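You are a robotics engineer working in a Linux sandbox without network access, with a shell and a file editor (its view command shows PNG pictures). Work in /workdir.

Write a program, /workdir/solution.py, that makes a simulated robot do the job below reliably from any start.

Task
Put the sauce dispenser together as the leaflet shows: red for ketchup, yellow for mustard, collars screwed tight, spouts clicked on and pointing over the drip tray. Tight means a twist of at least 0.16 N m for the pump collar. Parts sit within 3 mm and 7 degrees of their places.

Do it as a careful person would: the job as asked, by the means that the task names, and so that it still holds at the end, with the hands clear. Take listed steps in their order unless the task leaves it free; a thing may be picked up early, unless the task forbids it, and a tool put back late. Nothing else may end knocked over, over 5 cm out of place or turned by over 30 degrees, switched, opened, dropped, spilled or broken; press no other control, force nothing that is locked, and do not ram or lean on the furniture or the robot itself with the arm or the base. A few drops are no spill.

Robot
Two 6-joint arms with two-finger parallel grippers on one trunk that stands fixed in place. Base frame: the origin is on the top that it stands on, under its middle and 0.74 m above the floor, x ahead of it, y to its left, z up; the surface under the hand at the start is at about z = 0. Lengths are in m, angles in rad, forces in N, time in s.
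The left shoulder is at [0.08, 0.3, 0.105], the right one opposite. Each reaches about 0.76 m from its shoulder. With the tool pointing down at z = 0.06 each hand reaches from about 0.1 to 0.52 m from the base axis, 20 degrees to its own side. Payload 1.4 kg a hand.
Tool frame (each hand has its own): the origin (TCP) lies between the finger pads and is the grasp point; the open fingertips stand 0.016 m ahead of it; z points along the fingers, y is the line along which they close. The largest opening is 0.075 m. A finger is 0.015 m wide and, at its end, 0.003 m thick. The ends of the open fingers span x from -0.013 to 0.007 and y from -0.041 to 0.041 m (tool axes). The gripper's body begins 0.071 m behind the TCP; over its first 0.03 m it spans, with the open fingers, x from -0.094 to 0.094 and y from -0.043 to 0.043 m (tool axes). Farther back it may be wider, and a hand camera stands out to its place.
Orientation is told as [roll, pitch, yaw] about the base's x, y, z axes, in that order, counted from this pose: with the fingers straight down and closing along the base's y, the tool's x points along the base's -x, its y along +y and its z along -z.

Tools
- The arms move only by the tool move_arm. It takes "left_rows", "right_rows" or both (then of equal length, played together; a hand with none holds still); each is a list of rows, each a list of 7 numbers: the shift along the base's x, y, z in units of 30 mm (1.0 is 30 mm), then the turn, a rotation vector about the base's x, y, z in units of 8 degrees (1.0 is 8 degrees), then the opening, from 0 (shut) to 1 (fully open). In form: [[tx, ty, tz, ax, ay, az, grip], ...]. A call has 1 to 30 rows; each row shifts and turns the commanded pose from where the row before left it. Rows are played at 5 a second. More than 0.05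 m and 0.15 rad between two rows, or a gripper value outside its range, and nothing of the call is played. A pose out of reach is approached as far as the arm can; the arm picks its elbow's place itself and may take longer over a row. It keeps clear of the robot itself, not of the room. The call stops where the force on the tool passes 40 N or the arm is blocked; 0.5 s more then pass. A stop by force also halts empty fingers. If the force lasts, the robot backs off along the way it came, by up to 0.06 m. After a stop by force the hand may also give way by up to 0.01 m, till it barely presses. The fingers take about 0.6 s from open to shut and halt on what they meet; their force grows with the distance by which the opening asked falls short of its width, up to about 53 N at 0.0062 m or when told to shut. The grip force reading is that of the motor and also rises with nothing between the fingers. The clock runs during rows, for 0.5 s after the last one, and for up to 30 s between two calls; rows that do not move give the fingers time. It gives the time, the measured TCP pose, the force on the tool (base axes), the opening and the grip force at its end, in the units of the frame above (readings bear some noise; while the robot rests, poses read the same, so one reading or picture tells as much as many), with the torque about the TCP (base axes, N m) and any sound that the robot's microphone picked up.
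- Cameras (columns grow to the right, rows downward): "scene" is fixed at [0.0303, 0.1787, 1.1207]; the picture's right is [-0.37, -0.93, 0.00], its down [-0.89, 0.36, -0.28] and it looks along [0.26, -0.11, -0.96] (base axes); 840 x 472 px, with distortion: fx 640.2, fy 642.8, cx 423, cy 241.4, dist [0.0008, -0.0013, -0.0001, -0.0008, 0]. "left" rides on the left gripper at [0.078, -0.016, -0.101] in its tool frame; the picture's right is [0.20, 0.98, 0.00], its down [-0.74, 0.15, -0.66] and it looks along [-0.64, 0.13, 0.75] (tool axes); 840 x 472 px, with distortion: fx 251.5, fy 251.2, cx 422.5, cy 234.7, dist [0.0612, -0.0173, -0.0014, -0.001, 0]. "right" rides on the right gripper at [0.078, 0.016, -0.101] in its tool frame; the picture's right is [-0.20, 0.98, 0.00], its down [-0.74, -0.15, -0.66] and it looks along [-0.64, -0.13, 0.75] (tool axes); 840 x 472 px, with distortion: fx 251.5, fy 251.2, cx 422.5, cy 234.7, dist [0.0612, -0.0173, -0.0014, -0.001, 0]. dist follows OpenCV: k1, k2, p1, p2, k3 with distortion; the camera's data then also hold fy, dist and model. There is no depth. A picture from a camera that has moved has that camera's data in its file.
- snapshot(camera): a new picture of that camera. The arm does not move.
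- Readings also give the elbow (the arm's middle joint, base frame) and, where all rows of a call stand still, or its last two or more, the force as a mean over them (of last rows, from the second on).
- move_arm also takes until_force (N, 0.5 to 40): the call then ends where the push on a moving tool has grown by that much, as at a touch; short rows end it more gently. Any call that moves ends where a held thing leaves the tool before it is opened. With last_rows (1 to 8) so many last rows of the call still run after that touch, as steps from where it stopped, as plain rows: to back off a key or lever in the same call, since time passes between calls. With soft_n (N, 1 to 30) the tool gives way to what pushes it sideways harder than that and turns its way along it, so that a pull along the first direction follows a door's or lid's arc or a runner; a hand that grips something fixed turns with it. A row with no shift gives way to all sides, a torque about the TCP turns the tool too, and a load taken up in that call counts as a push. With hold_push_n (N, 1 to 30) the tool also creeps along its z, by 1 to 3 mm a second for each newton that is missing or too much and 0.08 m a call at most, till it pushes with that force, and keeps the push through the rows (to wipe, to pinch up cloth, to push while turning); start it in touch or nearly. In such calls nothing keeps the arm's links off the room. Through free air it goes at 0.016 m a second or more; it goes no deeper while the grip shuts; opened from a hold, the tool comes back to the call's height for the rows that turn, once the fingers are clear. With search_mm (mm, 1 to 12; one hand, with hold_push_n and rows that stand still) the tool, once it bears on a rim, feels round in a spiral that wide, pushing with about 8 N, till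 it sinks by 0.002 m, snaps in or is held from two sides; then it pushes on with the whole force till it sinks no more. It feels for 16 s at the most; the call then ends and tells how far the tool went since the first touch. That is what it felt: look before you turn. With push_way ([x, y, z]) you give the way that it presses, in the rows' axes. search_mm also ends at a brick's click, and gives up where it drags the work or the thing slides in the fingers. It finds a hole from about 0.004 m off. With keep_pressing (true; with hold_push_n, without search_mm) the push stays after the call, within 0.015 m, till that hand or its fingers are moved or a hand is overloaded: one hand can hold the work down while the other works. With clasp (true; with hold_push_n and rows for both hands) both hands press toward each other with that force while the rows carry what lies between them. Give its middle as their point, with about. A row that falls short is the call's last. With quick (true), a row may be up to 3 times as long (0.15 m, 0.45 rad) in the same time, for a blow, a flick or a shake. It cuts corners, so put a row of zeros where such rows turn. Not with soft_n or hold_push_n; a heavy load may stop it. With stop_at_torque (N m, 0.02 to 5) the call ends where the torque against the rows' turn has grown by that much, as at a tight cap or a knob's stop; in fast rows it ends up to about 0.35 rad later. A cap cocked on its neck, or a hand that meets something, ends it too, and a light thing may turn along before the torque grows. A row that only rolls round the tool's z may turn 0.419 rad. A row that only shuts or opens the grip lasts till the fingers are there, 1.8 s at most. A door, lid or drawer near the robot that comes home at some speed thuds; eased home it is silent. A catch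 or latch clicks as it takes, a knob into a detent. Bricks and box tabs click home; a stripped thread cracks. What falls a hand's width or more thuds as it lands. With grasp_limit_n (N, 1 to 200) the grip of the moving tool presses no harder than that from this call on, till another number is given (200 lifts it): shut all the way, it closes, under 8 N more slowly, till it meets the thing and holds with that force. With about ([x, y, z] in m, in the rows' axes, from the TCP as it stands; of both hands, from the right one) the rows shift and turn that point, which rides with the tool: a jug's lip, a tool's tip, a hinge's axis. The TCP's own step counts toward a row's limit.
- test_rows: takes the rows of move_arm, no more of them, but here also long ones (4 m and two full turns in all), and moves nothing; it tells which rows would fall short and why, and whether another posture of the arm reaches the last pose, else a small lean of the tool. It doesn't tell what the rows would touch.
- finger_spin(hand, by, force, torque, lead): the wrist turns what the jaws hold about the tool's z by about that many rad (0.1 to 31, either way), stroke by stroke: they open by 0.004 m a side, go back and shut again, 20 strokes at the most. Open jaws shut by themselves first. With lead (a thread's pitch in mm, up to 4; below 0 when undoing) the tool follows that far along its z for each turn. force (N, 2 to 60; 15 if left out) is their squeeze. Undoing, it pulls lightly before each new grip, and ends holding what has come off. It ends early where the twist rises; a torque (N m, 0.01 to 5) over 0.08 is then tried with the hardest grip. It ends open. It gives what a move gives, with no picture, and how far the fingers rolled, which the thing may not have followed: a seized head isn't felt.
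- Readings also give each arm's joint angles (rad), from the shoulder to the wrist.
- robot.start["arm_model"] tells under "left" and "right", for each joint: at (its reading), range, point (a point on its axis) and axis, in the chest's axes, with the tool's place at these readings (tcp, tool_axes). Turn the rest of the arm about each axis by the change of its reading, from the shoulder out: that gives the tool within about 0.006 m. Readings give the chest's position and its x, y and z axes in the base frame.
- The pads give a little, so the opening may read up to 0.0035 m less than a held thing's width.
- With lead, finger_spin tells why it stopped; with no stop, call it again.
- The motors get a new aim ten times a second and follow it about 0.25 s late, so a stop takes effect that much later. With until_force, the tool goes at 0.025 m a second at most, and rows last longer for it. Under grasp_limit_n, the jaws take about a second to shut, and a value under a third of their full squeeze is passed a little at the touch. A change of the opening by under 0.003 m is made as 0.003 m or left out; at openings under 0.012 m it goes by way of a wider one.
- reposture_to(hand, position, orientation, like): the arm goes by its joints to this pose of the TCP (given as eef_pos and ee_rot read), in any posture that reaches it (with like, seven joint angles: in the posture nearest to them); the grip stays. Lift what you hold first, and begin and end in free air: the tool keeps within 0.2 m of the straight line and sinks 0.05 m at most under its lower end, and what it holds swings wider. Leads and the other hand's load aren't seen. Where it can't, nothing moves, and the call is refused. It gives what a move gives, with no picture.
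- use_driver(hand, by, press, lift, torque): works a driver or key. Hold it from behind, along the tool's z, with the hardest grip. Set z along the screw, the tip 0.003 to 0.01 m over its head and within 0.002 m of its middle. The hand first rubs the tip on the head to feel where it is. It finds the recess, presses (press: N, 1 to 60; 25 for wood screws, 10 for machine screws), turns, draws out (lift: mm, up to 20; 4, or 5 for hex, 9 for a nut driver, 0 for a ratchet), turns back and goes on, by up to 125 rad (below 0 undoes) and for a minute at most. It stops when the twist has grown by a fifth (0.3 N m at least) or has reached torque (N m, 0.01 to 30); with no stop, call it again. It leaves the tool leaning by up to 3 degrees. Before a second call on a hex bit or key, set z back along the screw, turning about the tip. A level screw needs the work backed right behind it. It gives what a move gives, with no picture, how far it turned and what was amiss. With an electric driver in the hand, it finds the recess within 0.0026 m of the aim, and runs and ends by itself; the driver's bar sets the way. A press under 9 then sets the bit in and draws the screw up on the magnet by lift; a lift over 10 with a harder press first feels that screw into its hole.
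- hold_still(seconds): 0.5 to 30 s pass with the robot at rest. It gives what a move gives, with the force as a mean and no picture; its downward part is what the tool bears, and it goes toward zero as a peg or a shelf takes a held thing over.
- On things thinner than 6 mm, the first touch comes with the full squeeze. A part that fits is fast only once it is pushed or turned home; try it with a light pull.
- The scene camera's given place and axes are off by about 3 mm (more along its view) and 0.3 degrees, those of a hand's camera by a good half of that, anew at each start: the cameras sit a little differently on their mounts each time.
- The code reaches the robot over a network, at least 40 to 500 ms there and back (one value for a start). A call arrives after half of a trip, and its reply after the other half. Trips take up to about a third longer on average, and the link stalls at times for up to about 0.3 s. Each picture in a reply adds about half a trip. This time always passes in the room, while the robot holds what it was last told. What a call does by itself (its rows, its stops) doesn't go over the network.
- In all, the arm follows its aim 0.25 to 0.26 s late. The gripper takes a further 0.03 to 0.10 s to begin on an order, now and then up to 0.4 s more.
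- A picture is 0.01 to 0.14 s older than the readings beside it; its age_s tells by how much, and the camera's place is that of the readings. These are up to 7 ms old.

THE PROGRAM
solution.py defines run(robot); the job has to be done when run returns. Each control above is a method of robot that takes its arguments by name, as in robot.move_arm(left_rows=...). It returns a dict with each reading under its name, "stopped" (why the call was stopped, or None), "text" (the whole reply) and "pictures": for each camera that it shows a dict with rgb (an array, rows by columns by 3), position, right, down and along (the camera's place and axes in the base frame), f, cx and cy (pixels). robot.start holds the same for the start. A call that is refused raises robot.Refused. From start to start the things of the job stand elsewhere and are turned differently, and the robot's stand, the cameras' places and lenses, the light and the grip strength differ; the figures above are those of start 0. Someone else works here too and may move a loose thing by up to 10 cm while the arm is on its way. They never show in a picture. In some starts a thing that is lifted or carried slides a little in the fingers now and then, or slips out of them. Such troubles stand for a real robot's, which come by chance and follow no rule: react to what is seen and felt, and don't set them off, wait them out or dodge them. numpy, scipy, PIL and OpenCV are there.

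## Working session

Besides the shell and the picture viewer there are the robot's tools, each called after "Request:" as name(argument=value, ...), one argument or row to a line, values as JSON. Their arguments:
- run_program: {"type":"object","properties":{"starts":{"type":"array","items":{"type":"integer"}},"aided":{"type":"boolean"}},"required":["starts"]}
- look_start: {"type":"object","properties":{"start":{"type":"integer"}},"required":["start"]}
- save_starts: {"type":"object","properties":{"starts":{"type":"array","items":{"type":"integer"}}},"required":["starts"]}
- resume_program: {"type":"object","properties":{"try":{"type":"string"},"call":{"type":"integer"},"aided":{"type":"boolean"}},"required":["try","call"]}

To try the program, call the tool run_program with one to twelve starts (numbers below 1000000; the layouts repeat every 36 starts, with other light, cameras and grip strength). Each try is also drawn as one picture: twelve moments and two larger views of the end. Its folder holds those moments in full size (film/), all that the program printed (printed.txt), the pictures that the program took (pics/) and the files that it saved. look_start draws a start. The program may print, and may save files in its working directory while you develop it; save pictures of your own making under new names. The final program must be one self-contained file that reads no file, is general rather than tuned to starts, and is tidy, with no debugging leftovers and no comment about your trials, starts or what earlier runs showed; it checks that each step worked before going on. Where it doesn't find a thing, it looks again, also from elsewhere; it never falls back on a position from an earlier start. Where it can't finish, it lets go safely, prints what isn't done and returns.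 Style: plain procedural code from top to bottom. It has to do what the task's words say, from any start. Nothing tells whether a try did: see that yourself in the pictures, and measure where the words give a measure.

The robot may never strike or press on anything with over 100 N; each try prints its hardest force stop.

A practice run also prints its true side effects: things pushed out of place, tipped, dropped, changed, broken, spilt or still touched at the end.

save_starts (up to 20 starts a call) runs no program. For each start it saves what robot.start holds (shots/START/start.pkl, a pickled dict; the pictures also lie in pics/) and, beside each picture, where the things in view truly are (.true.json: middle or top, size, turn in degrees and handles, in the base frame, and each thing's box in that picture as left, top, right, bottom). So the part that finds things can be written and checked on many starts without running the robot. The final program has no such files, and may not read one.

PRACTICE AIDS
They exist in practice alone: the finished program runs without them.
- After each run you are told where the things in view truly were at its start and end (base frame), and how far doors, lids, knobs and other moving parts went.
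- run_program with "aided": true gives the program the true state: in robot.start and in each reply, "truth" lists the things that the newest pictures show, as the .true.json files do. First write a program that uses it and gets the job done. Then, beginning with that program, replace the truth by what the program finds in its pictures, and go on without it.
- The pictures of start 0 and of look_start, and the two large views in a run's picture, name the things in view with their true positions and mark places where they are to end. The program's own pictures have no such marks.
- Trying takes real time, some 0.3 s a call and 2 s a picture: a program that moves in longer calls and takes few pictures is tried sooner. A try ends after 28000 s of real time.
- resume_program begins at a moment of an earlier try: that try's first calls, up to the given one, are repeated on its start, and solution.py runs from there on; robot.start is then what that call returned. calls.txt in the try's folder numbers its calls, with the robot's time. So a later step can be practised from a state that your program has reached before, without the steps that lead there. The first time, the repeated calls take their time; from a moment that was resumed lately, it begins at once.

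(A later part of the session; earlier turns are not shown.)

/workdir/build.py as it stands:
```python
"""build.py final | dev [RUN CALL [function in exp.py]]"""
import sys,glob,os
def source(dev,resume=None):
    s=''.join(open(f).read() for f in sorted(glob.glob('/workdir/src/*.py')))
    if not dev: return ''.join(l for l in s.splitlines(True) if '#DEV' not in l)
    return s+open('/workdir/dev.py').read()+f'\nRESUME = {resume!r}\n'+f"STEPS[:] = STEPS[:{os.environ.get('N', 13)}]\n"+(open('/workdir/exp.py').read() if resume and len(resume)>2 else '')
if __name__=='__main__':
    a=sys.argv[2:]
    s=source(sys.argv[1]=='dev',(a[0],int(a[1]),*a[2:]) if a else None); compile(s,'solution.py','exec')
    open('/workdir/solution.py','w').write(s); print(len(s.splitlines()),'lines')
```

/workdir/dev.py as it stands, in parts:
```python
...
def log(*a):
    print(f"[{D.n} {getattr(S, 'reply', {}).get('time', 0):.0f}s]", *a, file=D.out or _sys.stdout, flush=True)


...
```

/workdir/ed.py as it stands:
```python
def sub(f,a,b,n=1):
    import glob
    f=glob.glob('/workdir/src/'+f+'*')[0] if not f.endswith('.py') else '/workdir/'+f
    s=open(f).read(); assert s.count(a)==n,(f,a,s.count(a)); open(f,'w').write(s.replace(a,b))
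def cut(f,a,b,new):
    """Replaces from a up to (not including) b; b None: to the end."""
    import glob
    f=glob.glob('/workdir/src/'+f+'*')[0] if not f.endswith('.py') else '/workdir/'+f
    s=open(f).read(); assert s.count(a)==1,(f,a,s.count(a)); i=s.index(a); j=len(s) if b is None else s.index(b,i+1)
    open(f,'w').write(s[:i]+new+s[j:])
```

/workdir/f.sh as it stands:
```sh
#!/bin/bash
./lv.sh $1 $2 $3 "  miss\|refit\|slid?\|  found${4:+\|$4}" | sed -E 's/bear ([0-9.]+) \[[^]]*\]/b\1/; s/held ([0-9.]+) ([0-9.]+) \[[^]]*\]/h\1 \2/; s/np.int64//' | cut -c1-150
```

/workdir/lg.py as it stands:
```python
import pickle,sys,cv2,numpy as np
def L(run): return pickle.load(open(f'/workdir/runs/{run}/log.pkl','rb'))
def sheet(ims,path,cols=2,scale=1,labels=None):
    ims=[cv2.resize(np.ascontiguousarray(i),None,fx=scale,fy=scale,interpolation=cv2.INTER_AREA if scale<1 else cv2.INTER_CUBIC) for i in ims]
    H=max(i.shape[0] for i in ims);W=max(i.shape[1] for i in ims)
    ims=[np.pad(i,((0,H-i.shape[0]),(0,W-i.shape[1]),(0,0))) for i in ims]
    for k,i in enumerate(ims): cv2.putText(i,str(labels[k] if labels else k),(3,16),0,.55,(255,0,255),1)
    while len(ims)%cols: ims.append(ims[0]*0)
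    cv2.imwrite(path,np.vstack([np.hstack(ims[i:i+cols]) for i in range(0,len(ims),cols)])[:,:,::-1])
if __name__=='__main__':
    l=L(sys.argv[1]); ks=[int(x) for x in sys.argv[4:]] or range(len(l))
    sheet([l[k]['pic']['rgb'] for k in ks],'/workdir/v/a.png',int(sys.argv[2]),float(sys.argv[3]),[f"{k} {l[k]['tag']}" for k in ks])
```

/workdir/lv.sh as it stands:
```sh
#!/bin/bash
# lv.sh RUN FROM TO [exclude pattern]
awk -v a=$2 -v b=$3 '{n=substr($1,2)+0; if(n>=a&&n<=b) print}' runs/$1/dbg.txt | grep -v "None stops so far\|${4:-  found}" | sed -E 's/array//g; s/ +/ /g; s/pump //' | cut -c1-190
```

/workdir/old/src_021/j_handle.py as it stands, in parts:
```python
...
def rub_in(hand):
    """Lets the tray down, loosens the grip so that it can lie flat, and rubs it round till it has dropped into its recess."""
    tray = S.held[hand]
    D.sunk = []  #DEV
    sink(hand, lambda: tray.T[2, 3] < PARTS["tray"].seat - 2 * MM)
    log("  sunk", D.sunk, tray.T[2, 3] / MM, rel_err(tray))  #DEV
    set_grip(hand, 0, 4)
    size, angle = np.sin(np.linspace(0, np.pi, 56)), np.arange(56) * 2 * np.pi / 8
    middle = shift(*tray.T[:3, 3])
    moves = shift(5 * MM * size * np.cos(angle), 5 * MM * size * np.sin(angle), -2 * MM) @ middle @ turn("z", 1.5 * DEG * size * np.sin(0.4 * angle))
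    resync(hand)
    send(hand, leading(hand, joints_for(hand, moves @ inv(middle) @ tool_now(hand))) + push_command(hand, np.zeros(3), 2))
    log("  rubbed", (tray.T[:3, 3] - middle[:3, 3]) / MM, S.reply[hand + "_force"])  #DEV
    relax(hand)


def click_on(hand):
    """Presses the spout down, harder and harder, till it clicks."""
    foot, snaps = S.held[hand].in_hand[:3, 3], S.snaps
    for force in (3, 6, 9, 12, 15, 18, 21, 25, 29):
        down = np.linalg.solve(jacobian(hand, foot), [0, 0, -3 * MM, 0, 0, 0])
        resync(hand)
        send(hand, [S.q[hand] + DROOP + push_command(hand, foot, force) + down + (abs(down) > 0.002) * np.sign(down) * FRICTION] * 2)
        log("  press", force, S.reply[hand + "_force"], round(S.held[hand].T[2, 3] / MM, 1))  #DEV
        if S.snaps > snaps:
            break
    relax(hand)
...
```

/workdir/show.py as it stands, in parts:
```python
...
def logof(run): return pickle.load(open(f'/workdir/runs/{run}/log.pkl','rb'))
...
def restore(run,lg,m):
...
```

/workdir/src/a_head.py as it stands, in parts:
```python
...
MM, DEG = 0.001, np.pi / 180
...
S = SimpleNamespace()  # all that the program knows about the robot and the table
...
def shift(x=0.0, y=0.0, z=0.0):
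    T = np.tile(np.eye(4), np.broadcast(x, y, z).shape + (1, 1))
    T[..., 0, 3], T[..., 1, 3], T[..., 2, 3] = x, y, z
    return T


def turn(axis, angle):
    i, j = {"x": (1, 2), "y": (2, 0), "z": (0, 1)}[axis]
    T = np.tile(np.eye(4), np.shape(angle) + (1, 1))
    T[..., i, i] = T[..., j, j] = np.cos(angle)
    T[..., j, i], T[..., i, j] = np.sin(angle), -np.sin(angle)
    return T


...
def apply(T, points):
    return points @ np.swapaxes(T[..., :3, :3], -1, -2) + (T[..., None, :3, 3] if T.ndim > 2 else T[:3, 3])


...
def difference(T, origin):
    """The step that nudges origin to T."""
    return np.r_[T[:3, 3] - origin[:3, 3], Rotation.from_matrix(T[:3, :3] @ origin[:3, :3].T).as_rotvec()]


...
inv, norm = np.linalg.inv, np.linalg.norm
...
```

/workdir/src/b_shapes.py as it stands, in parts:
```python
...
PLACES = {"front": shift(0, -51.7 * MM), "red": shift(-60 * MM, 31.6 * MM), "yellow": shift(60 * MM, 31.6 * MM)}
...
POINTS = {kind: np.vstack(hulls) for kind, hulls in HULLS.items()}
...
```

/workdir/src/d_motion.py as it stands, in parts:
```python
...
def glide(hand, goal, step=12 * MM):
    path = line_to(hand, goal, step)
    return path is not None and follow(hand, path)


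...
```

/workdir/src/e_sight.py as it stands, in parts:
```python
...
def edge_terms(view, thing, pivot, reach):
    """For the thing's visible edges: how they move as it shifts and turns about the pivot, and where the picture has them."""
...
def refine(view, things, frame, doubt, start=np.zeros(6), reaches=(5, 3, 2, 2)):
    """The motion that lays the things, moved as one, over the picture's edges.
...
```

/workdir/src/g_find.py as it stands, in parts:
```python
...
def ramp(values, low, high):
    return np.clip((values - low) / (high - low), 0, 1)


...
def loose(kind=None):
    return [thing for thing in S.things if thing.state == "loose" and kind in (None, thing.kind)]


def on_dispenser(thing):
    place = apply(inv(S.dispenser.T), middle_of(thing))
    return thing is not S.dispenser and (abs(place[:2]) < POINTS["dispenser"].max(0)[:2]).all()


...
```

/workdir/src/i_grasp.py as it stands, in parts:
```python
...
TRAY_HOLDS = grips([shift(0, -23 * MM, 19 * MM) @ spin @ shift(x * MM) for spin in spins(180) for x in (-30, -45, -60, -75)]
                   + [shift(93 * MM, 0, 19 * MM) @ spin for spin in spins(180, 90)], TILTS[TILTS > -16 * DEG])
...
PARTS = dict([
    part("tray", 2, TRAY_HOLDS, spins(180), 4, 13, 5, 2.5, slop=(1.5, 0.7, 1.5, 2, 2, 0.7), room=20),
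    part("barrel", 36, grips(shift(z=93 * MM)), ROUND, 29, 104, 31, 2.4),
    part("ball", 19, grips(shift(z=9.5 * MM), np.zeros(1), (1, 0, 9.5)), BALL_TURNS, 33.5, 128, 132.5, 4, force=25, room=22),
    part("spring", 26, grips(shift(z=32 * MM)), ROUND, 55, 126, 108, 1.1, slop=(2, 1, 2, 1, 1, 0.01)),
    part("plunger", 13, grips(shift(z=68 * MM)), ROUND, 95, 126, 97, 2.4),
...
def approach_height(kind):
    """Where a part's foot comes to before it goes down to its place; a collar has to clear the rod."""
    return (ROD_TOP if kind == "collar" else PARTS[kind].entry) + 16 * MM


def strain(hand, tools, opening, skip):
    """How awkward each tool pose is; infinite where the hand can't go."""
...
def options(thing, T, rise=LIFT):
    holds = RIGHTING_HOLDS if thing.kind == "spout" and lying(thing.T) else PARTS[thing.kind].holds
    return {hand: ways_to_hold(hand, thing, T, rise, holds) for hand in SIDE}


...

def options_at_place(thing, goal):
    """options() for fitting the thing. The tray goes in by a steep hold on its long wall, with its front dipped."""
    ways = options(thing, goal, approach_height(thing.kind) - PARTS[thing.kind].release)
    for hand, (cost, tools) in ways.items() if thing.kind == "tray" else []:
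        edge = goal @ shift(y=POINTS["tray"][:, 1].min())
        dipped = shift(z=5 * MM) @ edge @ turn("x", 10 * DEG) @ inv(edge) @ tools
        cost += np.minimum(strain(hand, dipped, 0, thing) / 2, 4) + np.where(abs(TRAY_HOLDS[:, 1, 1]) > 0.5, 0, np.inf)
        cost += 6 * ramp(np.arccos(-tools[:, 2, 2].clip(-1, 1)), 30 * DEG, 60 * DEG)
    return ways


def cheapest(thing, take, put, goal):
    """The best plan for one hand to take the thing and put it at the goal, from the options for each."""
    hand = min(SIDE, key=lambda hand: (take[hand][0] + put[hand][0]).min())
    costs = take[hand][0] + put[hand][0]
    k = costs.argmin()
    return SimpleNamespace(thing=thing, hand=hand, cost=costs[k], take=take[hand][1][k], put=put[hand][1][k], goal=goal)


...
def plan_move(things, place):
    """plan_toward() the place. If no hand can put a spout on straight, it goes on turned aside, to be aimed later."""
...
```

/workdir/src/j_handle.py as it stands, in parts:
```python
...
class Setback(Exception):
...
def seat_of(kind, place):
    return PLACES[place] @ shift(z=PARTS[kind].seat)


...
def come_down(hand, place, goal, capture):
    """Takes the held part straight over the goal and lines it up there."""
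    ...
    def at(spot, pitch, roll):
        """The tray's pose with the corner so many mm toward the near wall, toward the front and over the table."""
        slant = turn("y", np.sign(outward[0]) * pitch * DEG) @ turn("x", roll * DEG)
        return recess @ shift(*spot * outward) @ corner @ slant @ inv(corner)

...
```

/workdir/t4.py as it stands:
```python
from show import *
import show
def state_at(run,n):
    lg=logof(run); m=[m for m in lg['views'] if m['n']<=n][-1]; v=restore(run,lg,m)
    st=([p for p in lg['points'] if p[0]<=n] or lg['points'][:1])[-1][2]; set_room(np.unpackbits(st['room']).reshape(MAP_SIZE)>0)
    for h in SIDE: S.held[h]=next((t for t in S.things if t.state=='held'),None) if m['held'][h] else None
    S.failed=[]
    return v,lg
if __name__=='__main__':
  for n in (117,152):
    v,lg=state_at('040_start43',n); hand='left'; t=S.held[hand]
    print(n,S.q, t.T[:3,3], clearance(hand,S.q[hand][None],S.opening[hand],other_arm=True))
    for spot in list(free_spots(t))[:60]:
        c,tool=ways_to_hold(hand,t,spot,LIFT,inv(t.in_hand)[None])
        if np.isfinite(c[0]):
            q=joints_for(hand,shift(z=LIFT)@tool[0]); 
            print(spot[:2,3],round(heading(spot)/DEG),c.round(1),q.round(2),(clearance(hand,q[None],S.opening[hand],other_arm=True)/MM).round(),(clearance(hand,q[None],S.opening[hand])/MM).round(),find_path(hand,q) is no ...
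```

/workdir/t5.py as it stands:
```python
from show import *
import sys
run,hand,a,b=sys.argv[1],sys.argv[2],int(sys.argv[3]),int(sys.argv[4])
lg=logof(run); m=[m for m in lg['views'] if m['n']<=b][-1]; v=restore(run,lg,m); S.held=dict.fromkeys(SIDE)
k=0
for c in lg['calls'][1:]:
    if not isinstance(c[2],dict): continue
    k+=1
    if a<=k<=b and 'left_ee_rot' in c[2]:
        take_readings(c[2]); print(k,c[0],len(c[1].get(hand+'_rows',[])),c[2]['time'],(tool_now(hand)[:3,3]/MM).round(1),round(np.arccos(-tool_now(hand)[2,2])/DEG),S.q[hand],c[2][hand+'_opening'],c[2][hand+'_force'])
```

```bash
cd /workdir && ./lv.sh 045_start109 168 238 "refit\|miss\|slid?\|lined" | sed -E 's/np.int64//; s/(bear|held) ([0-9.]+ )+\[[^]]*\]//g; s/touch \[[^]]*\]/touch/' | cut -c1-150; python3 t5.py 045_start109 left 198 209; grep -v "#DEV" src/d_motion.py | sed -n 1,90p
```

```text
[168 300s] touch [-7.3 -7.7 2.3] (([-1.2, 0.3, 0. ]), 12) ('drip tray', [0.213, -0.097, 0.025], 4.0, 12, [0.004, 0.046])
[169 302s] slid True [-9. -4. 0.8] (5, (9)) [-8.1 -6.4 2.2] [ 9.4 -4.5 0.2] [0.5, -1.9, 1.8]
[170 303s] slid True [-4. -4. 0.8] (5, (9)) [-7.4 -6.4 2.4] [ 9.4 -5. 0.2] [0.1, -3.7, 3.3]
[171 305s] slid True [ 1. -4. 0.8] (5, (9)) [-6.1 -6.6 2.6] [ 9.4 -5.4 0.3] [2.4, -0.2, 2.1]
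[172 307s] slid True [ 6. -4. 0.8] (5, (9)) [-4.6 -6.8 2.5] [ 9.5 -5.7 0.7] [2.9, 2.2, 2.2]
[173 309s] slid True [-8.1 -4. 0.8] (-2, (9)) [-13.4 0.3 9.2] [ 7.7 -0.2 0.3] [0.8, -3.3, 4.6]
[174 311s] slid True [-8.1 1. 0.8] (-2, (9)) [-13.1 0.1 10. ] [8.5 0.1 0.1] [-0.2, -3.9, 4.8]
[175 313s] slid True [-8.1 6. 0.8] (-2, (9)) [-12.5 2.4 10.4] [8.9 0.3 0.1] [-0.1, -0.6, 2.4]
[176 315s] slid True [-8.1 11. 0.8] (-2, (9)) [-12.8 6.3 11.1] [9.1 0.5 0. ] [0.2, -2.6, 3.7]
[177 318s] slid True [-8.1 16. 0.8] (-2, (9)) [-13.7 18.1 9.5] [7.6 0.4 0. ] [-0.6, 1.8, 1.6]
[177 318s] slid False [-8.1 21. 0.8] (-2, (9)) [-13.7 18.1 9.5] [7.6 0.4 0. ] [-0.6, 1.8, 1.6]
[177 318s] walls -4.6342586802428505 None None
[199 338s] touch [-14.9 -9.9 2.5] (([0.3, 0.1, 0.2]), 11) ('drip tray', [0.219, -0.094, 0.025], 4.0, 11, [0.004, 0.045])
[200 339s] slid True [-16. -7. 1.] (5, (9)) [-13.3 -9.1 2.3] [ 9.3 -4.3 0. ] [-0.1, -2.5, 1.0]
[201 341s] slid True [-11. -7. 1.] (5, (9)) [-12.9 -9.7 2.9] [ 9.4 -4.4 -0.1] [0.4, -0.2, 1.3]
[202 342s] slid True [-6. -7. 1.] (5, (9)) [-12.3 -9.7 2.5] [ 9.5 -5.3 0.1] [1.2, 1.7, 1.6]
[203 344s] slid True [-1. -7. 1.] (5, (9)) [-11. -9.8 2.6] [ 9.5 -5.7 0.2] [2.1, 2.6, 0.5]
[204 347s] slid True [-14.5 -7. 1. ] (-2, (9)) [-19. -2.8 9. ] [ 7.6 -0.2 0.1] [-1.2, 0.5, 3.2]
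[205 349s] slid True [-14.5 -2. 1. ] (-2, (9)) [-18.9 -2.1 9.9] [8.3 0.1 0.2] [-0.2, 1.3, 3.1]
[206 351s] slid True [-14.5 3. 1. ] (-2, (9)) [-18.4 -0.3 10.6] [9. 0.3 0. ] [-0.6, -0.7, 3.3]
[207 353s] slid True [-14.5 8. 1. ] (-2, (9)) [-18.1 3.1 11.2] [9.1 0.6 0.1] [-0.4, 3.0, 2.0]
[208 355s] slid True [-14.5 13. 1. ] (-2, (9)) [-18.4 7.6 11.5] [9.2 0.7 0. ] [-1.3, 6.1, 0.7]
[209 358s] slid True [-14.5 18. 1. ] (-2, (9)) [-20.5 25.3 8.9] [ 6.8 0.4 -0. ] [-0.2, -5.9, 5.7]
[209 358s] walls -10.976919363669026 None None
[229 375s] touch [-13.7 -6.2 2.7] (([-0.8, 0.9, 0.5]), 12) ('drip tray', [0.219, -0.099, 0.026], 4.0, 12, [0.004, 0.048])
[230 377s] slid True [-16. -1. 1.2] (5, (9)) [-14.3 -4.6 2.6] [ 9.8 -4.6 0.3] [0.3, -1.9, 1.9]
[231 379s] slid True [-11. -1. 1.2] (5, (9)) [-12.7 -4.2 2.8] [ 9.7 -4.7 0.2] [1.3, -4.1, 2.2]
[232 380s] slid True [-6. -1. 1.2] (5, (9)) [-12.1 -4.7 2.7] [ 9.7 -5.3 0.2] [1.4, 0.7, 1.2]
[233 382s] slid True [-1. -1. 1.2] (5, (9)) [-10.8 -4.2 2.6] [ 9.6 -5.6 0.4] [2.7, -3.1, 3.5]
[234 385s] slid True [-14.3 -1. 1.2] (-2, (9)) [-16.6 -0. 8.1] [ 8.3 -0.4 -0.1] [-2.5, 2.6, 2.8]
[235 387s] slid True [-14.3 4. 1.2] (-2, (9)) [-17.7 2.6 10.2] [8.5 0.2 0.2] [-2.0, 5.5, 0.6]
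[236 389s] slid True [-14.3 9. 1.2] (-2, (9)) [-18. 4.1 10.8] [9.2 0.5 0.2] [-1.9, 2.9, 2.1]
[237 391s] slid True [-14.3 14. 1.2] (-2, (9)) [-17.5 5.1 11.3] [9.9 0.6 0.1] [-1.1, 2.6, 1.9]
[238 394s] slid True [-14.3 19. 1.2] (-2, (9)) [-21. 26.9 7.1] [6.6 0.3 0.1] [0.0, -6.2, 6.2]
[238 394s] walls -10.787337233512092 None None
198 move_arm 1 337.6 [ 191.7 -128.5   35. ] 27 [-1.327  0.841  0.972  1.444  0.407  1.452] 0.0019 [0.9, -6.3, 4.1]
200 move_arm 4 339.3 [ 189.8 -128.7   35.4] 27 [-1.332  0.818  1.01   1.414  0.408  1.455] 0.0019 [-0.1, -2.5, 1.0]
201 move_arm 4 340.8 [ 189.2 -128.3   36.1] 27 [-1.334  0.817  1.01   1.416  0.411  1.455] 0.0019 [0.4, -0.2, 1.3]
202 move_arm 5 342.4 [ 188.  -128.4   36.8] 28 [-1.343  0.818  1.008  1.423  0.426  1.468] 0.0019 [1.2, 1.7, 1.6]
203 move_arm 6 344.3 [ 186.5 -128.3   37.2] 28 [-1.348  0.815  1.012  1.424  0.432  1.476] 0.0019 [2.1, 2.6, 0.5]
204 move_arm 10 347.0 [ 197.9 -133.3   37.9] 23 [-1.29   0.827  0.975  1.406  0.335  1.41 ] 0.0019 [-1.2, 0.5, 3.2]
205 move_arm 6 348.9 [ 198.  -134.2   38.4] 23 [-1.289  0.851  0.931  1.44   0.333  1.411] 0.0019 [-0.2, 1.3, 3.1]
206 move_arm 7 350.9 [ 197.7 -136.5   38.8] 23 [-1.291  0.882  0.874  1.477  0.332  1.41 ] 0.0019 [-0.6, -0.7, 3.3]
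207 move_arm 7 353.0 [ 197.8 -139.8   39.1] 22 [-1.29   0.909  0.824  1.504  0.327  1.412] 0.0019 [-0.4, 3.0, 2.0]
208 move_arm 8 355.3 [ 198.4 -144.4   39.4] 22 [-1.292  0.943  0.76   1.535  0.326  1.411] 0.0019 [-1.3, 6.1, 0.7]
209 move_arm 8 357.6 [ 201.3 -160.9   37.3] 22 [-1.294  0.994  0.668  1.533  0.323  1.411] 0.0019 [-0.2, -5.9, 5.7]

# ---------------------------------------------------------------- moving

def read_pose(reply, hand):
    axes = Rotation.from_euler("xyz", reply[hand + "_ee_rot"]).as_matrix()
    return pose(reply[hand + "_eef_pos"], axes) @ DOWN


def take_readings(reply):
    S.reply = reply
    S.snaps += "snap" in reply["text"] or "click" in reply["text"]
    S.thuds += "thud" in reply["text"]
    for hand in SIDE:
        S.q[hand] = solve_joints(hand, read_pose(reply, hand))
        S.opening[hand] = reply[hand + "_opening"]
        if S.held[hand]:
            S.held[hand].T = tool_now(hand) @ S.held[hand].in_hand


def begin(robot):
    S.robot, S.snaps, S.thuds, S.scene_error, S.room = robot, 0, 0, np.zeros(6), np.ones(MAP_SIZE)
    S.things, S.missing, S.ghosts, S.failed = [], [new_thing(*wanted) for wanted in WANTED], [], []
    S.dispenser = S.missing[0]
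    S.q, S.opening, S.held, S.synced = {}, {}, dict.fromkeys(SIDE), dict.fromkeys(SIDE, False)
    S.grip = dict.fromkeys(SIDE, 1.0)
    S.kick = {hand: np.array([KICK, KICK]) for hand in SIDE}
    S.calibration = {hand: np.zeros(15) for hand in SIDE}
    S.slack = {hand: np.eye(4) for hand in SIDE}  # what the last picture showed of an arm's remaining error
    take_readings(robot.start)
    S.home, S.command = dict(S.q), dict(S.q)
    S.mount = {hand: inv(read_pose(robot.start, hand)) @ camera_pose(robot.start["pictures"][hand]) for hand in SIDE}


def tool_now(hand):
    return tool_at(hand, S.q[hand])


def rows_through(hand, commands):
    """Rows of move_arm that take the commanded joint angles through the given ones."""
    rows, before = [], S.command[hand]
    for q in np.clip(commands, JOINT_LOW + 0.004, JOINT_HIGH - 0.004):
        for count in range(1, 200):
            poses = links(hand, np.linspace(before, q, count + 1))[-1]
            shifts = np.diff(poses[:, :3, 3], axis=0)
            turns = Rotation.from_matrix(poses[1:, :3, :3] @ np.swapaxes(poses[:-1, :3, :3], 1, 2)).as_rotvec()
            if norm(shifts, axis=1).max() < 0.048 and norm(turns, axis=1).max() < 0.145:
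                break
        rows += np.c_[shifts / 0.03, turns / (8 * DEG), [S.grip[hand]] * count].tolist()
        before = q
    S.command[hand] = before
    return rows


def send(hand, commands, **options):
    """Plays joint commands. False if the call was cut short; the command is then no longer known."""
    rows = rows_through(hand, commands)
    for k in range(0, len(rows), 30):
        take_readings(S.robot.move_arm(**{hand + "_rows": rows[k:k + 30]}, **options))
        astray = k + 30 >= len(rows) and abs(S.q[hand] - S.command[hand]).max() > 0.35
        if S.reply["stopped"] or "would meet" in S.reply["text"] or astray:
            S.command, S.synced = dict(S.q), dict.fromkeys(SIDE, False)
            return False
    return True


def resync(hand):
    """Where the command isn't known: commands the pose that the hand has."""
    if S.synced[hand]:
        return
    q = np.clip(S.q[hand], JOINT_LOW + 0.05, JOINT_HIGH - 0.05)
    T = links(hand, q)[-1]
    angles = Rotation.from_matrix((T @ inv(DOWN))[:3, :3]).as_euler("xyz")
    try:
        take_readings(S.robot.reposture_to(hand=hand, position=T[:3, 3].tolist(), orientation=angles.tolist(),
                                           like=S.reply[hand + "_joint angles"]))
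    except S.robot.Refused:
        return
    S.command[hand], S.synced[hand] = q, True


def leading(hand, path):
    """Commands for a path of joint readings, each leading its joint by the friction."""
    before, lead, commands = S.q[hand], np.zeros(6), []
    for q in path:
        moving = abs(q - before) > 2.5e-3
        lead = np.where(moving, np.sign(q - before) * FRICTION, lead)
        before = np.where(moving, q, before)
        commands.append(q + lead)
    return np.array(commands + commands[-1:]) + DROOP
```

```bash
cd /workdir && grep -v "#DEV" src/h_calib.py | grep -n "def lookouts" -B1 -A32; cat > t8.py <<'E'
"""Tray seatedness test on logged views."""
from show import *
import sys
def hyp(view,tray):
    flat=S.dispenser.T@seat_of('tray','front'); out=[]
    ends=[shift(x=s*93*MM)@turn('y',s*2*DEG)@shift(x=-s*96*MM) for s in (-1,1)]
    for T in [np.eye(4)]+ends:
        tray.T=flat@T
        motion,match=refine(view,[tray],flat,[1.5,1.5,.5,.3,.15,.6],reaches=(5,3,2,2))
        out.append(match)
    tray.T=flat
    motion,match=refine(view,[tray],flat,[1.5,1.5,3,1,2,.6],reaches=(7,5,3,2,2)); d=difference(motion,np.eye(4)) 
    d=difference(inv(flat)@motion@flat,np.eye(4))/[MM,MM,MM,DEG,DEG,DEG]
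    return out,match,d
for run in sys.argv[1:]:
    run=os.path.basename(run); lg=logof(run)
    for m in lg['views']:
        if m['tag'] not in('seated','dropped','high','again','aim') or m['camera']=='scene': continue
        v=restore(run,lg,m); tray=next((t for t in S.things if t.kind=='tray' and (t.state=='fitted' or m['tag']=='seated' and on_dispenser(t))),None)
        if not tray: continue
        e=edge_terms(v,tray,tray.T[:3,3],2)
        if not e: continue
        eye=apply(inv(S.dispenser.T@PLACES['front']),v.T[:3,3]); loc=apply(inv(tray.T),e.points)
        if e.spacing.sum()<40: continue
        o,match,d=hyp(v,tray); tz=[t['centre'][2] for t in m['truth'] or [] if t['name']=='drip tray']
        print(run[4:],m['n'],m['tag'],tz,'eye',(eye*1000).round().astype(int),'len',int(e.spacing.sum()),'x',int(loc[:,0].min()*1000),int(loc[:,0].max()*1000),np.round(o,2),round(match,2),d.round(1))
E
python3 t8.py 045_start106 040_start43 045_start89 045_start86| cut -c1-170 | awk 'NR%2==1' | head -50
```

```text
98-
99:def lookouts(hand, target):
100-    """Joint readings from which the hand's camera sees the target from above, in varied postures."""
101-    toward = target[:2] - base_of(hand)[:2]
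102-    near = np.clip(norm(toward) - 0.16, 0.14, 0.4)
103-    for swing, out, *rest in ((0, 0, 0.25, 20, 0), (0.45, 0.08, 0.22, 25, -55), (-0.45, 0.08, 0.22, 25, 55), (0.15, 0.12, 0.22, 30, -10),
104-                              (-0.3, -0.05, 0.2, 10, 10), (0.5, 0, 0.2, 15, 0), (0, -0.08, 0.3, 30, 30), (0.2, -0.1, 0.26, 20, -30)):
105-        yield from lookout(hand, np.arctan2(toward[1], toward[0]) + swing * SIDE[hand], max(near + out, 0.14), *rest)
106-
107-
108-def panorama(hand):
109-    """Joint readings from which the hand's camera sees the whole table, from high up near the arm's base."""
110-    for swing in (0.95, 0.1, -0.75):
111-        yield from lookout(hand, swing * SIDE[hand], 0.17, 0.28, 35)
112-
113-
114-def pictures_from(hand, stations, count):
115-    views, S.slack[hand] = [], np.eye(4)
116-    for q in stations:
117-        if len(views) < count and travel(hand, q):
118-            views.append(look(hand))
119-    return views
120-
121-
122-def calibrate(views, stations):
123-    """Adds each hand's pictures from its stations to the views, and calibrates both arms on them all."""
124-    for hand in SIDE:
125-        views += pictures_from(hand, stations(hand), 5)
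126-        park(hand)
127-        S.calibration[hand] = guess_wrist(hand, [view for view in views if view.camera == hand])
128-    matches = adjust_all(views, (10, 7, 5, 3, 2, 2))
start106 193 seated [0.019] eye [ 80 -10 187] len 87 x -93 93 [0.94 0.89 0.67] 0.92 [ 0.9 -0.9  4.1  0.2 -0.3 -0. ]
start106 320 high [0.019] eye [112  -9 232] len 58 x -93 35 [0.66 0.58 0.89] 0.9 [-0.9  0.4  4.4 -0.1  1.7  0.3]
start106 343 high [0.019] eye [ 19  23 265] len 49 x -93 -35 [0.49 0.31 0.57] 0.76 [-1.   1.4  2.2 -0.2  0.9 -0.2]
start106 404 seated [0.019] eye [107 -13 276] len 71 x -93 72 [0.56 0.68 0.93] 0.93 [-0.8  0.3  5.  -0.   1.6  0.4]
start106 641 high [0.019] eye [109  -7 303] len 48 x -93 16 [0.64 0.61 0.92] 0.92 [-0.9  0.4  3.9 -0.   1.6  0.3]
start106 881 aim [0.019] eye [ 138 -108  290] len 55 x -93 16 [0.68 0.5  0.75] 0.87 [-1.7 -1.4  1.8 -0.2  2.   0.1]
start43 261 high [0.018] eye [-169   54  289] len 77 x -57 93 [0.77 0.74 0.67] 0.77 [ 0.2 -0.5  1.2  0.  -0.3 -0.1]
start43 333 again [0.018] eye [-350 -473  287] len 92 x -93 93 [0.29 0.28 0.37] 0.8 [ 0.1 -0.5 -2.9  0.4  0.1 -0. ]
start43 361 high [0.018] eye [-172   67  228] len 46 x -67 93 [0.81 0.57 0.61] 0.81 [ 0.1  0.7 -0.7 -0.1 -0.1  0. ]
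start43 411 high [0.018] eye [-167   66  253] len 47 x -72 93 [0.8  0.6  0.59] 0.79 [ 0.1  0.2  0.1 -0.  -0.1  0. ]
start43 594 seated [0.018] eye [-201   80  237] len 44 x -72 93 [0.8  0.45 0.63] 0.8 [ 0.1  0.4 -0.4 -0.   0.1  0.1]
start89 121 seated [0.015] eye [-164  -43  138] len 96 x -93 93 [0.79 0.72 0.67] 0.8 [ 0.  -1.1 -0.6  0.2 -0.   0.2]
start89 310 seated [0.015] eye [-44 102 310] len 54 x -93 93 [0.87 0.8  0.84] 0.95 [-0.  -0.   0.7  0.  -0.1  0. ]
start86 202 seated [0.015] eye [127 -36 221] len 45 x -93 21 [0.89 0.91 0.35] 0.91 [ 0.  -0.4 -0.5  0.  -0.9  0.3]
start86 456 seated [0.015] eye [-122  -28  247] len 41 x -16 93 [0.83 0.58 0.45] 0.88 [ 0.2 -0.6  0.1  0.  -0.8  0.2]
```

```bash
cd /workdir && grep -n "def lay_in" -A56 src/j_handle.py && grep -n "def check_seated" -A16 src/j_handle.py && grep -n "def turn\b" -A12 src/a_head.py && grep -n "def shift" -A8 src/a_head.py
```

```text
476:def lay_in(hand, place):
477-    """Dips the tray's corner by the fingers into the recess, and lays the tray down from there, feeling for the walls.
478-
479-    It is in once walls stop it at both ends.
480-    """
481-    tray, recess = S.held[hand], S.dispenser.T @ PLACES[place]
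482-    outward = np.array([np.sign(inv(tray.in_hand)[0, 3]), -1, 1]) * MM
483-    corner = shift(*POINTS["tray"].max(0) * outward * [1, 1, 0] / MM)
484-
485-    def at(spot, pitch, roll):
486-        """The tray's pose with the corner so many mm toward the near wall, toward the front and over the table."""
487-        slant = turn("y", np.sign(outward[0]) * pitch * DEG) @ turn("x", roll * DEG)
488-        return recess @ shift(*spot * outward) @ corner @ slant @ inv(corner)
489-
490-    def spot_now():
491-        return (inv(recess @ corner) @ tray.T @ corner)[:3, 3] / outward
492-
493-    def move(spot, *slant):
494-        moved = glide(hand, at(spot, *slant) @ inv(tray.in_hand), 3 * MM)
495-        log("  slid", moved, np.round(spot, 1), slant, spot_now().round(1), (difference(inv(recess) @ tray.T, np.eye(4))[3:] / DEG).round(1), S.reply[hand + "_force"])  #DEV
496-        return moved
497-
498-    def slide(spot, axis, end, *slant):
499-        """Slides the corner along an axis toward the end. Gives where a wall stops it, if one does."""
500-        spot, step = list(spot), np.copysign(5, end - spot[axis])
501-        for spot[axis] in np.arange(spot[axis], end, step):
502-            if not move(spot, *slant):
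503-                break
504-            if (spot[axis] - spot_now()[axis]) / step > 1.8:
505-                return spot_now()[axis]
506-        return None
507-
508-    rolls = np.array([12, 9, 6])
509-    roll = max(rolls[np.isfinite(strain(hand, at([0, 3, 5], 5, rolls) @ inv(tray.in_hand), 0, tray))], default=3)
510-    for x, y in ([-9, -4], [-16, -7], [-16, -1]):
511-        come_down(hand, place, at([x, y, PARTS["tray"].entry / MM], 5, roll), PARTS["tray"].capture)
512-        D.sunk = []  #DEV
513-        sink(hand, lambda: spot_now()[2] < -4)
514-        mark("slid", look(hand)), log("  touch", D.sunk, spot_now().round(1), rel_err(tray), brief(truth_of(tray)))  #DEV
515-        floor = spot_now()[2] - 1.5
516-        near = slide([x, y, floor], 0, 28, 5, roll)
517-        floor = min(floor, spot_now()[2])
518-        front = near and slide([near - 3.5, y, floor], 1, 22, -2, roll)
519-        far = front and slide([near - 3.5, front, floor], 0, near - 26, -2.5, 0)
520-        log("  walls", near, front, far)  #DEV
521-        if far and near - far < 12:
522-            move([(near + far) / 2, front - 3, floor], 0, 0)
523-            return
524-        glide(hand, shift(z=25 * MM) @ tool_now(hand))
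525-        check_held(take_bearings(hand, place))
526-    raise Setback("the tray won't go into its recess")
527-
528-
529-def lean_back(hand, seat, in_hand):
530-    """Leans a fitted spout back before it is let go: its weight rights the rod from there, but not from a lean to the front."""
531-    for _ in range(2):
532-        glide(hand, seat @ shift(y=3 * MM) @ turn("x", -3 * DEG) @ inv(in_hand), 4 * MM)
564:def check_seated(hand, thing, place):
565-    """Looks whether the part that was let go is in its place."""
566-    view = take_bearings(hand, place)
567-    thing.T = over_place(place, PARTS[thing.kind].seat + 9 * MM * (thing.kind == "collar"))
568-    find_nozzle(view, thing)
569-    start, (tilt, most) = thing.T, {"collar": (5, 6), "tray": (1, 6)}.get(thing.kind, (2, 4))
570-    match = fit_near(view, thing, start, start, [1.5, 1.5, 3, tilt, tilt, 2 if thing.kind in HEADINGS else 0.01])
571-    off = difference(thing.T, start)
572-    log("  seated", round(match, 2), off / [MM, MM, MM, DEG, DEG, DEG], D.bear, brief(truth_of(thing)))  #DEV
573-    mark("seated", view)  #DEV
574-    rise = (apply(thing.T, POINTS[thing.kind]) - apply(start, POINTS[thing.kind]))[:, 2].max()
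575-    sunk = off[2] < -4 * MM and thing.kind != "tray"
576-    need(match > 0.5 and norm(off[:2]) < 4 * MM and rise < most * MM and not sunk, f"the {thing.kind} isn't in its place")
577-
578-
579-def fit(hand, place):
580-    thing = S.held[hand]
29:def turn(axis, angle):
30-    i, j = {"x": (1, 2), "y": (2, 0), "z": (0, 1)}[axis]
31-    T = np.tile(np.eye(4), np.shape(angle) + (1, 1))
32-    T[..., i, i] = T[..., j, j] = np.cos(angle)
33-    T[..., j, i], T[..., i, j] = np.sin(angle), -np.sin(angle)
34-    return T
35-
36-
37-def pose(place, axes):
38-    T = shift(*place)
39-    T[:3, :3] = axes
40-    return T
41-
23:def shift(x=0.0, y=0.0, z=0.0):
24-    T = np.tile(np.eye(4), np.broadcast(x, y, z).shape + (1, 1))
25-    T[..., 0, 3], T[..., 1, 3], T[..., 2, 3] = x, y, z
26-    return T
27-
28-
29-def turn(axis, angle):
30-    i, j = {"x": (1, 2), "y": (2, 0), "z": (0, 1)}[axis]
31-    T = np.tile(np.eye(4), np.shape(angle) + (1, 1))
```

```bash
cd /workdir && python3 - <<'E'
import glob,re,numpy as np
for f in sorted(glob.glob('runs/04[1-5]*/dbg.txt')):
    L=open(f).read().splitlines()
    for i,l in enumerate(L):
        if ' walls' in l and 'None' not in l and 'slid' in L[i+1]:
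            def p(s):
                b=re.findall(r'\[([^\]]*)\]',s); 
                return [np.array(x.replace(',',' ').split(),float) for x in b[1:4]]
            first=[k for k in range(i-8,i) if '(-2.5, 0)' in L[k]][0]
            o=[]
            for k in (first,i-1,i+1):
                c,s,a=p(L[k]); o.append(f"x{s[0]:5.1f} z{s[2]:4.1f} p{abs(a[1]):4.1f} far{s[2]-187*np.sin(np.radians(abs(a[1]))):5.1f}")
            print(f[5:-8][4:],'floor',c[2],' | '.join(o),[round(float(x),1) for x in l.split('walls')[1].split()])
E
```

```text
start100 floor 3.0 x -4.5 z 7.9 p 2.2 far  0.7 | x -7.3 z10.2 p 3.1 far  0.1 | x -4.0 z 5.3 p 0.9 far  2.4 [-0.4, 1.7, -7.3]
start59 floor 3.3 x -0.0 z 7.7 p 2.0 far  1.2 | x -1.8 z10.2 p 4.1 far -3.2 | x  0.3 z 9.4 p 0.1 far  9.1 [3.1, 2.1, -1.8]
start65 floor 2.2 x -1.2 z 5.6 p 2.0 far -0.9 | x -5.1 z 8.4 p 3.9 far -4.3 | x -1.1 z 6.9 p 0.7 far  4.6 [2.5, 3.0, -5.1]
start66 floor 3.9 x -1.5 z 6.6 p 2.4 far -1.2 | x -1.3 z 8.1 p 4.4 far -6.2 | x -0.5 z 8.2 p 0.0 far  8.2 [1.9, 4.7, -1.3]
start67 floor 6.6 x -0.2 z 8.2 p 2.8 far -0.9 | x -2.2 z13.6 p 5.2 far -3.3 | x  1.8 z 8.0 p 0.1 far  7.7 [3.4, 1.9, -2.2]
start68 floor 2.3 x  0.1 z 6.7 p 1.4 far  2.1 | x -2.3 z10.8 p 3.5 far -0.6 | x  0.9 z 6.6 p 0.6 far  4.6 [4.0, 1.9, -2.3]
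start69 floor 3.1 x -2.1 z 6.6 p 2.2 far -0.6 | x -5.1 z10.6 p 4.0 far -2.4 | x -1.8 z 7.5 p 1.0 far  4.2 [1.3, 0.7, -5.1]
start79 floor 3.6 x -1.8 z 8.1 p 2.0 far  1.6 | x -2.6 z13.1 p 3.6 far  1.4 | x -1.5 z 5.4 p 0.0 far  5.4 [1.7, 3.5, -2.6]
start97 floor 1.2 x -1.6 z 6.0 p 2.3 far -1.5 | x -4.4 z 8.9 p 3.9 far -3.8 | x -1.4 z 6.3 p 1.0 far  3.0 [1.7, 1.1, -4.4]
start70 floor 6.3 x  0.9 z 7.9 p 2.7 far -0.9 | x -2.2 z 9.7 p 5.2 far -7.2 | x  0.5 z 9.6 p 0.3 far  8.6 [3.7, 2.0, -2.2]
start71 floor 4.2 x -2.7 z13.7 p 1.8 far  7.8 | x -2.5 z14.6 p 3.9 far  1.9 | x  1.3 z 7.5 p 1.0 far  4.2 [1.3, 3.9, -2.5]
start72 floor 1.5 x -2.3 z 4.1 p 1.0 far  0.8 | x -3.3 z 8.3 p 3.2 far -2.1 | x -0.1 z 5.7 p 1.2 far  1.8 [2.7, 1.9, -3.3]
start73 floor 4.0 x  1.1 z12.5 p 2.6 far  4.0 | x -2.5 z13.4 p 3.6 far  1.7 | x  0.8 z 7.9 p 0.9 far  5.0 [4.4, 4.4, -2.5]
start74 floor 3.7 x -0.6 z 4.9 p 2.5 far -3.3 | x -2.3 z10.5 p 5.6 far -7.7 | x  0.6 z 7.1 p 0.2 far  6.4 [3.0, 1.8, -2.3]
start77 floor 1.2 x -1.3 z 5.7 p 2.1 far -1.2 | x -3.3 z11.6 p 4.0 far -1.4 | x -1.0 z 5.5 p 0.3 far  4.5 [1.6, 1.4, -3.3]
start78 floor 2.8 x  1.9 z 9.7 p 3.1 far -0.4 | x -0.3 z11.3 p 4.5 far -3.4 | x  1.2 z 7.5 p 0.2 far  6.8 [2.3, 3.7, -0.3]
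start80 floor 3.4 x -2.5 z 6.4 p 2.1 far -0.5 | x -3.1 z 7.8 p 4.6 far -7.2 | x -0.2 z 8.0 p 0.2 far  7.3 [1.9, 1.0, -3.1]
start81 floor 0.9 x -3.1 z 5.0 p 1.2 far  1.1 | x -4.1 z10.7 p 3.7 far -1.4 | x -0.6 z 6.7 p 0.9 far  3.8 [2.5, 4.2, -4.1]
start106 floor 4.6 x  1.6 z 4.3 p 2.9 far -5.2 | x -2.1 z 9.7 p 5.4 far -7.9 | x -0.4 z 4.8 p 0.0 far  4.8 [3.2, 0.8, -2.1]
start109 floor 2.3 x -1.0 z11.1 p 2.5 far  2.9 | x -4.7 z12.4 p 3.2 far  2.0 | x -2.2 z 5.4 p 0.3 far  4.4 [2.1, 2.7, -4.7]
start82 floor 8.5 x -0.5 z14.9 p 2.4 far  7.1 | x -3.2 z21.6 p 4.4 far  7.3 | x -0.3 z 9.3 p 0.5 far  7.7 [3.7, 4.7, -3.2]
start85 floor 4.2 x -0.5 z 5.5 p 2.1 far -1.4 | x -3.7 z 8.6 p 3.2 far -1.8 | x -0.7 z 5.8 p 0.4 far  4.5 [3.7, -0.3, -3.7]
start86 floor 4.1 x -0.7 z 6.0 p 1.9 far -0.2 | x -2.4 z 7.9 p 3.8 far -4.5 | x -0.1 z 7.4 p 0.2 far  6.7 [3.9, 4.1, -2.4]
start87 floor -3.0 x -3.8 z 3.6 p 1.0 far  0.3 | x -4.4 z 6.4 p 3.7 far -5.7 | x -1.5 z 5.2 p 0.4 far  3.9 [0.6, 0.5, -4.4]
start89 floor 4.7 x  1.5 z 7.5 p 2.2 far  0.3 | x -0.4 z 8.8 p 4.1 far -4.6 | x  1.8 z 8.6 p 0.2 far  7.9 [5.2, 1.7, -0.4]
start90 floor 4.6 x -0.7 z 9.1 p 2.6 far  0.6 | x -4.7 z13.5 p 4.3 far -0.5 | x -1.4 z 9.3 p 0.6 far  7.3 [0.9, 4.1, -4.7]
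start91 floor 3.4 x -0.8 z 7.0 p 2.3 far -0.5 | x -3.3 z10.2 p 4.2 far -3.5 | x -0.2 z 8.8 p 0.7 far  6.5 [3.0, 3.2, -3.3]
```

```bash
cd /workdir && cat > e.py <<'E'
from ed import *
cut('j_','''    tray, recess = S.held[hand], S.dispenser.T @ PLACES[place]
''','''    rolls = np.array([12, 9, 6])''','''    tray = S.held[hand]
    side = np.sign(inv(tray.in_hand)[0, 3])

    def spot_now():
        corner = tray_corner(side)
        return (inv(dipped(side, [0, 0, 0], 0, 0) @ corner) @ tray.T @ corner)[:3, 3] * [side, -1, 1] / MM

    def move(spot, *slant):
        moved = glide(hand, dipped(side, spot, *slant) @ inv(tray.in_hand), 3 * MM)
        log("  slid", moved, np.round(spot, 1), slant, spot_now().round(1), (difference(inv(S.dispenser.T) @ tray.T, np.eye(4))[3:] / DEG).round(1), S.reply[hand + "_force"])  #DEV
        return moved

    def slide(spot, axis, wall, *slant):
        """Slides the corner along an axis toward the wall expected there. Gives where it is stopped, if it is."""
        spot, way = list(spot), np.sign(wall - spot[axis])
        for spot[axis] in np.arange(spot[axis], wall + 20 * way, 5 * way):
            if not move(spot, *slant):
                break
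            lag, early = way * (spot[axis] - spot_now()[axis]), way * (wall - spot_now()[axis]) - 4
            if lag > 9 + 0.7 * np.clip(early, 0, 10):  # well short of the wall, it is more likely friction
                return spot_now()[axis]
        return None

''')
sub('j_','strain(hand, at([0, 3, 5], 5, rolls)','strain(hand, dipped(side, [0, 3, 5], 5, rolls)')
sub('j_','''come_down(hand, place, at([x, y, PARTS["tray"].entry / MM], 5, roll)''','''come_down(hand, place, dipped(side, [x, y, PARTS["tray"].entry / MM], 5, roll)''')
sub('j_','slide([x, y, floor], 0, 28, 5, roll)','slide([x, y, floor], 0, 3, 5, roll)')
sub('j_','slide([near - 3.5, y, floor], 1, 22, -2, roll)','slide([near - 3.5, y, floor], 1, 2.5, -2, roll)')
sub('j_','slide([near - 3.5, front, floor], 0, near - 26, -2.5, 0)','slide([near - 3.5, front, floor], 0, near - 6, -2.5, 0)')
sub('j_','''            move([(near + far) / 2, front - 3, floor], 0, 0)
''','''            move([(near + far) / 2 + 1, front - 3.5, floor - 2], -2, 0)  # to the middle, with both ends kept down
''')
sub('j_','''{"collar": (5, 6), "tray": (1, 6)}''','''{"collar": (5, 6), "tray": (1.5, 4.5 + len(S.failed))}''')
cut('i_','def options_at_place','def cheapest','''def tray_corner(side):
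    return shift(*POINTS["tray"].max(0) * [side, -1, 0])


def dipped(side, spot, pitch, roll):
    """The tray's pose with its front corner on that side so many mm toward the end wall, toward the front and over the table."""
    slant = tray_corner(side) @ turn("y", side * pitch * DEG) @ turn("x", roll * DEG) @ inv(tray_corner(side))
    return S.dispenser.T @ PLACES["front"] @ shift(*np.multiply(spot, [side, -1, 1]) * MM) @ slant


def options_at_place(thing, goal):
    """options() for fitting the thing. The tray goes in by a steep hold on its long wall, a corner first."""
    ways = options(thing, goal, approach_height(thing.kind) - PARTS[thing.kind].release)
    for hand, (cost, tools) in ways.items() if thing.kind == "tray" else []:
        holds = inv(goal) @ tools
        strains = [strain(hand, np.where(holds[:, :1, 3:] > 0, dipped(1, *stage), dipped(-1, *stage)) @ holds, 0, thing)
                   for stage in (([8, 0, 6], 5, 10), ([0, 12, 8], -2, 10), ([-12, 2, 8], -2, 0))]
        cost += np.minimum(np.max(strains, axis=0) / 2, 4) + np.where(abs(TRAY_HOLDS[:, 1, 1]) > 0.5, 0, np.inf)
        cost += 6 * ramp(np.arccos(-tools[:, 2, 2].clip(-1, 1)), 30 * DEG, 60 * DEG)
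    return ways


''')
E
python3 e.py; cat > t9.py <<'E'
from t4 import *
import sys,time
for run in sys.argv[1:]:
    run=os.path.basename(run); lg=logof(run); n=max(m['n'] for m in lg['views'] if m['tag']=='survey')
    v,lg=state_at(run,n); t0=time.time()
    p=plan_move(loose('tray'),'front')
    old=[l.split('] ',1)[1].strip()[10:] for l in open(f'runs/{run}/dbg.txt') if 'PICK tray' in l][0]
    print(run,p.hand,round(p.cost,2),p.direct,round(np.arccos(-p.put[2,2])/DEG),((inv(p.goal)@p.put)[:3,3]*1000).round(),'| old',old[:24],round(time.time()-t0))
E
python3 t9.py runs/045_* runs/044_*
cat > t10.py <<'E'
from show import *
import sys
for run in sys.argv[1:]:
    run=os.path.basename(run); lg=logof(run); o=[]
    for m in lg['views']:
        if m['tag']=='seated':
            tr={t['name']:t for t in m['truth']}
            if 'drip tray' in tr and 'sauce dispenser' in tr and not o:
                d=tr['sauce dispenser']; T=shift(*d['centre'])@turn('z',d['yaw']*DEG)@PLACES['front']
                o=apply(inv(T),np.array(tr['drip tray']['centre']))[:2]*1000,tr['drip tray']['centre'][2]
    print(run[9:],o[0].round(1),o[1],end='; ') if o else 0
E
python3 t10.py runs/045_* runs/044_*
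```

```text
045_start106 left 4.24 False 12 [31. 23. 27.] | old left 4.06 tilt 12 12 at  5
045_start109 left 3.17 True 12 [ 27. -23.  27.] | old left 2.92 tilt 12 12 at  0
045_start82 left 2.92 True 15 [ 27. -23.  26.] | old left 2.82 tilt 15 15 at  0
045_start85 left 2.44 True 15 [ 31. -23.  27.] | old left 2.38 tilt 15 15 at  0
045_start86 left 2.69 True 18 [-32. -23.  27.] | old left 2.59 tilt 18 18 at  0
045_start87 left 3.37 True 30 [ 33. -23.  26.] | old left 3.11 tilt 27 27 at  0
045_start89 left 2.58 True 21 [-32. -23.  27.] | old left 2.47 tilt 21 21 at  0
045_start90 left 2.65 True 9 [-28. -23.  27.] | old left 2.55 tilt 9 9 at [0 0
045_start91 left 2.09 True 0 [-29. -23.  27.] | old left 1.99 tilt 0 0 at [0 0
044_start70 left 4.24 False 12 [31. 23. 27.] | old left 4.05 tilt 12 12 at  5
044_start71 left 6.38 False 27 [93.  3. 27.] | old left 6.28 tilt 27 27 at  4
044_start72 left 6.15 True 15 [ 31. -23.  27.] | old left 6.15 tilt 15 15 at  3
044_start73 left 3.01 True 12 [ 27. -23.  27.] | old left 2.88 tilt 12 12 at  0
044_start74 left 6.32 True 3 [ 29. -23.  27.] | old left 6.32 tilt 3 3 at [0 3
044_start77 left 2.16 True 9 [-30. -23.  27.] | old left 2.05 tilt 9 9 at [0 0
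044_start78 left 2.02 True 3 [ 29. -23.  27.] | old left 1.93 tilt 3 3 at [0 0
044_start80 left 2.35 True 27 [ 33. -23.  27.] | old left 2.25 tilt 27 27 at  0
044_start81 left 2.8 True 15 [-31. -23.  27.] | old left 2.73 tilt 12 12 at  0
106 [-2.2 -0.4] 0.019; 109 [-1.6  1.7] 0.015; 82 [-1.8  0.7] 0.015; 85 [-1.6  0.9] 0.015; 86 [ 2.  -1.3] 0.015; 87 [1.3 0.5] 0.015; 89 [ 2.  -1.3] 0.015; 90 [ 2.1 -1.3] 0.015; 91 [ 1.8 -1.3] 0.015; 70 [-1.1  0.7] 0.015; 71 [-1.8 -0.3] 0.015; 72 [-1.5  0.4] 0.015; 73 [-0.7 -0.3] 0.015; 74 [-0.2  0.7] 0.015; 77 [2.1 0.7] 0.015; 78 [-0.4 -0.6] 0.015; 80 [-0.4  0.5] 0.015; 81 [ 1.2 -1.2] 0.015; 
```

```bash
cd /workdir && sed -i 's|move(\[(near + far) / 2 + 1, front - 3.5|move([(near + far) / 2 + 2, front - 3.5|' src/j_handle.py && N=1 python3 build.py dev
```

```text
2728 lines
```

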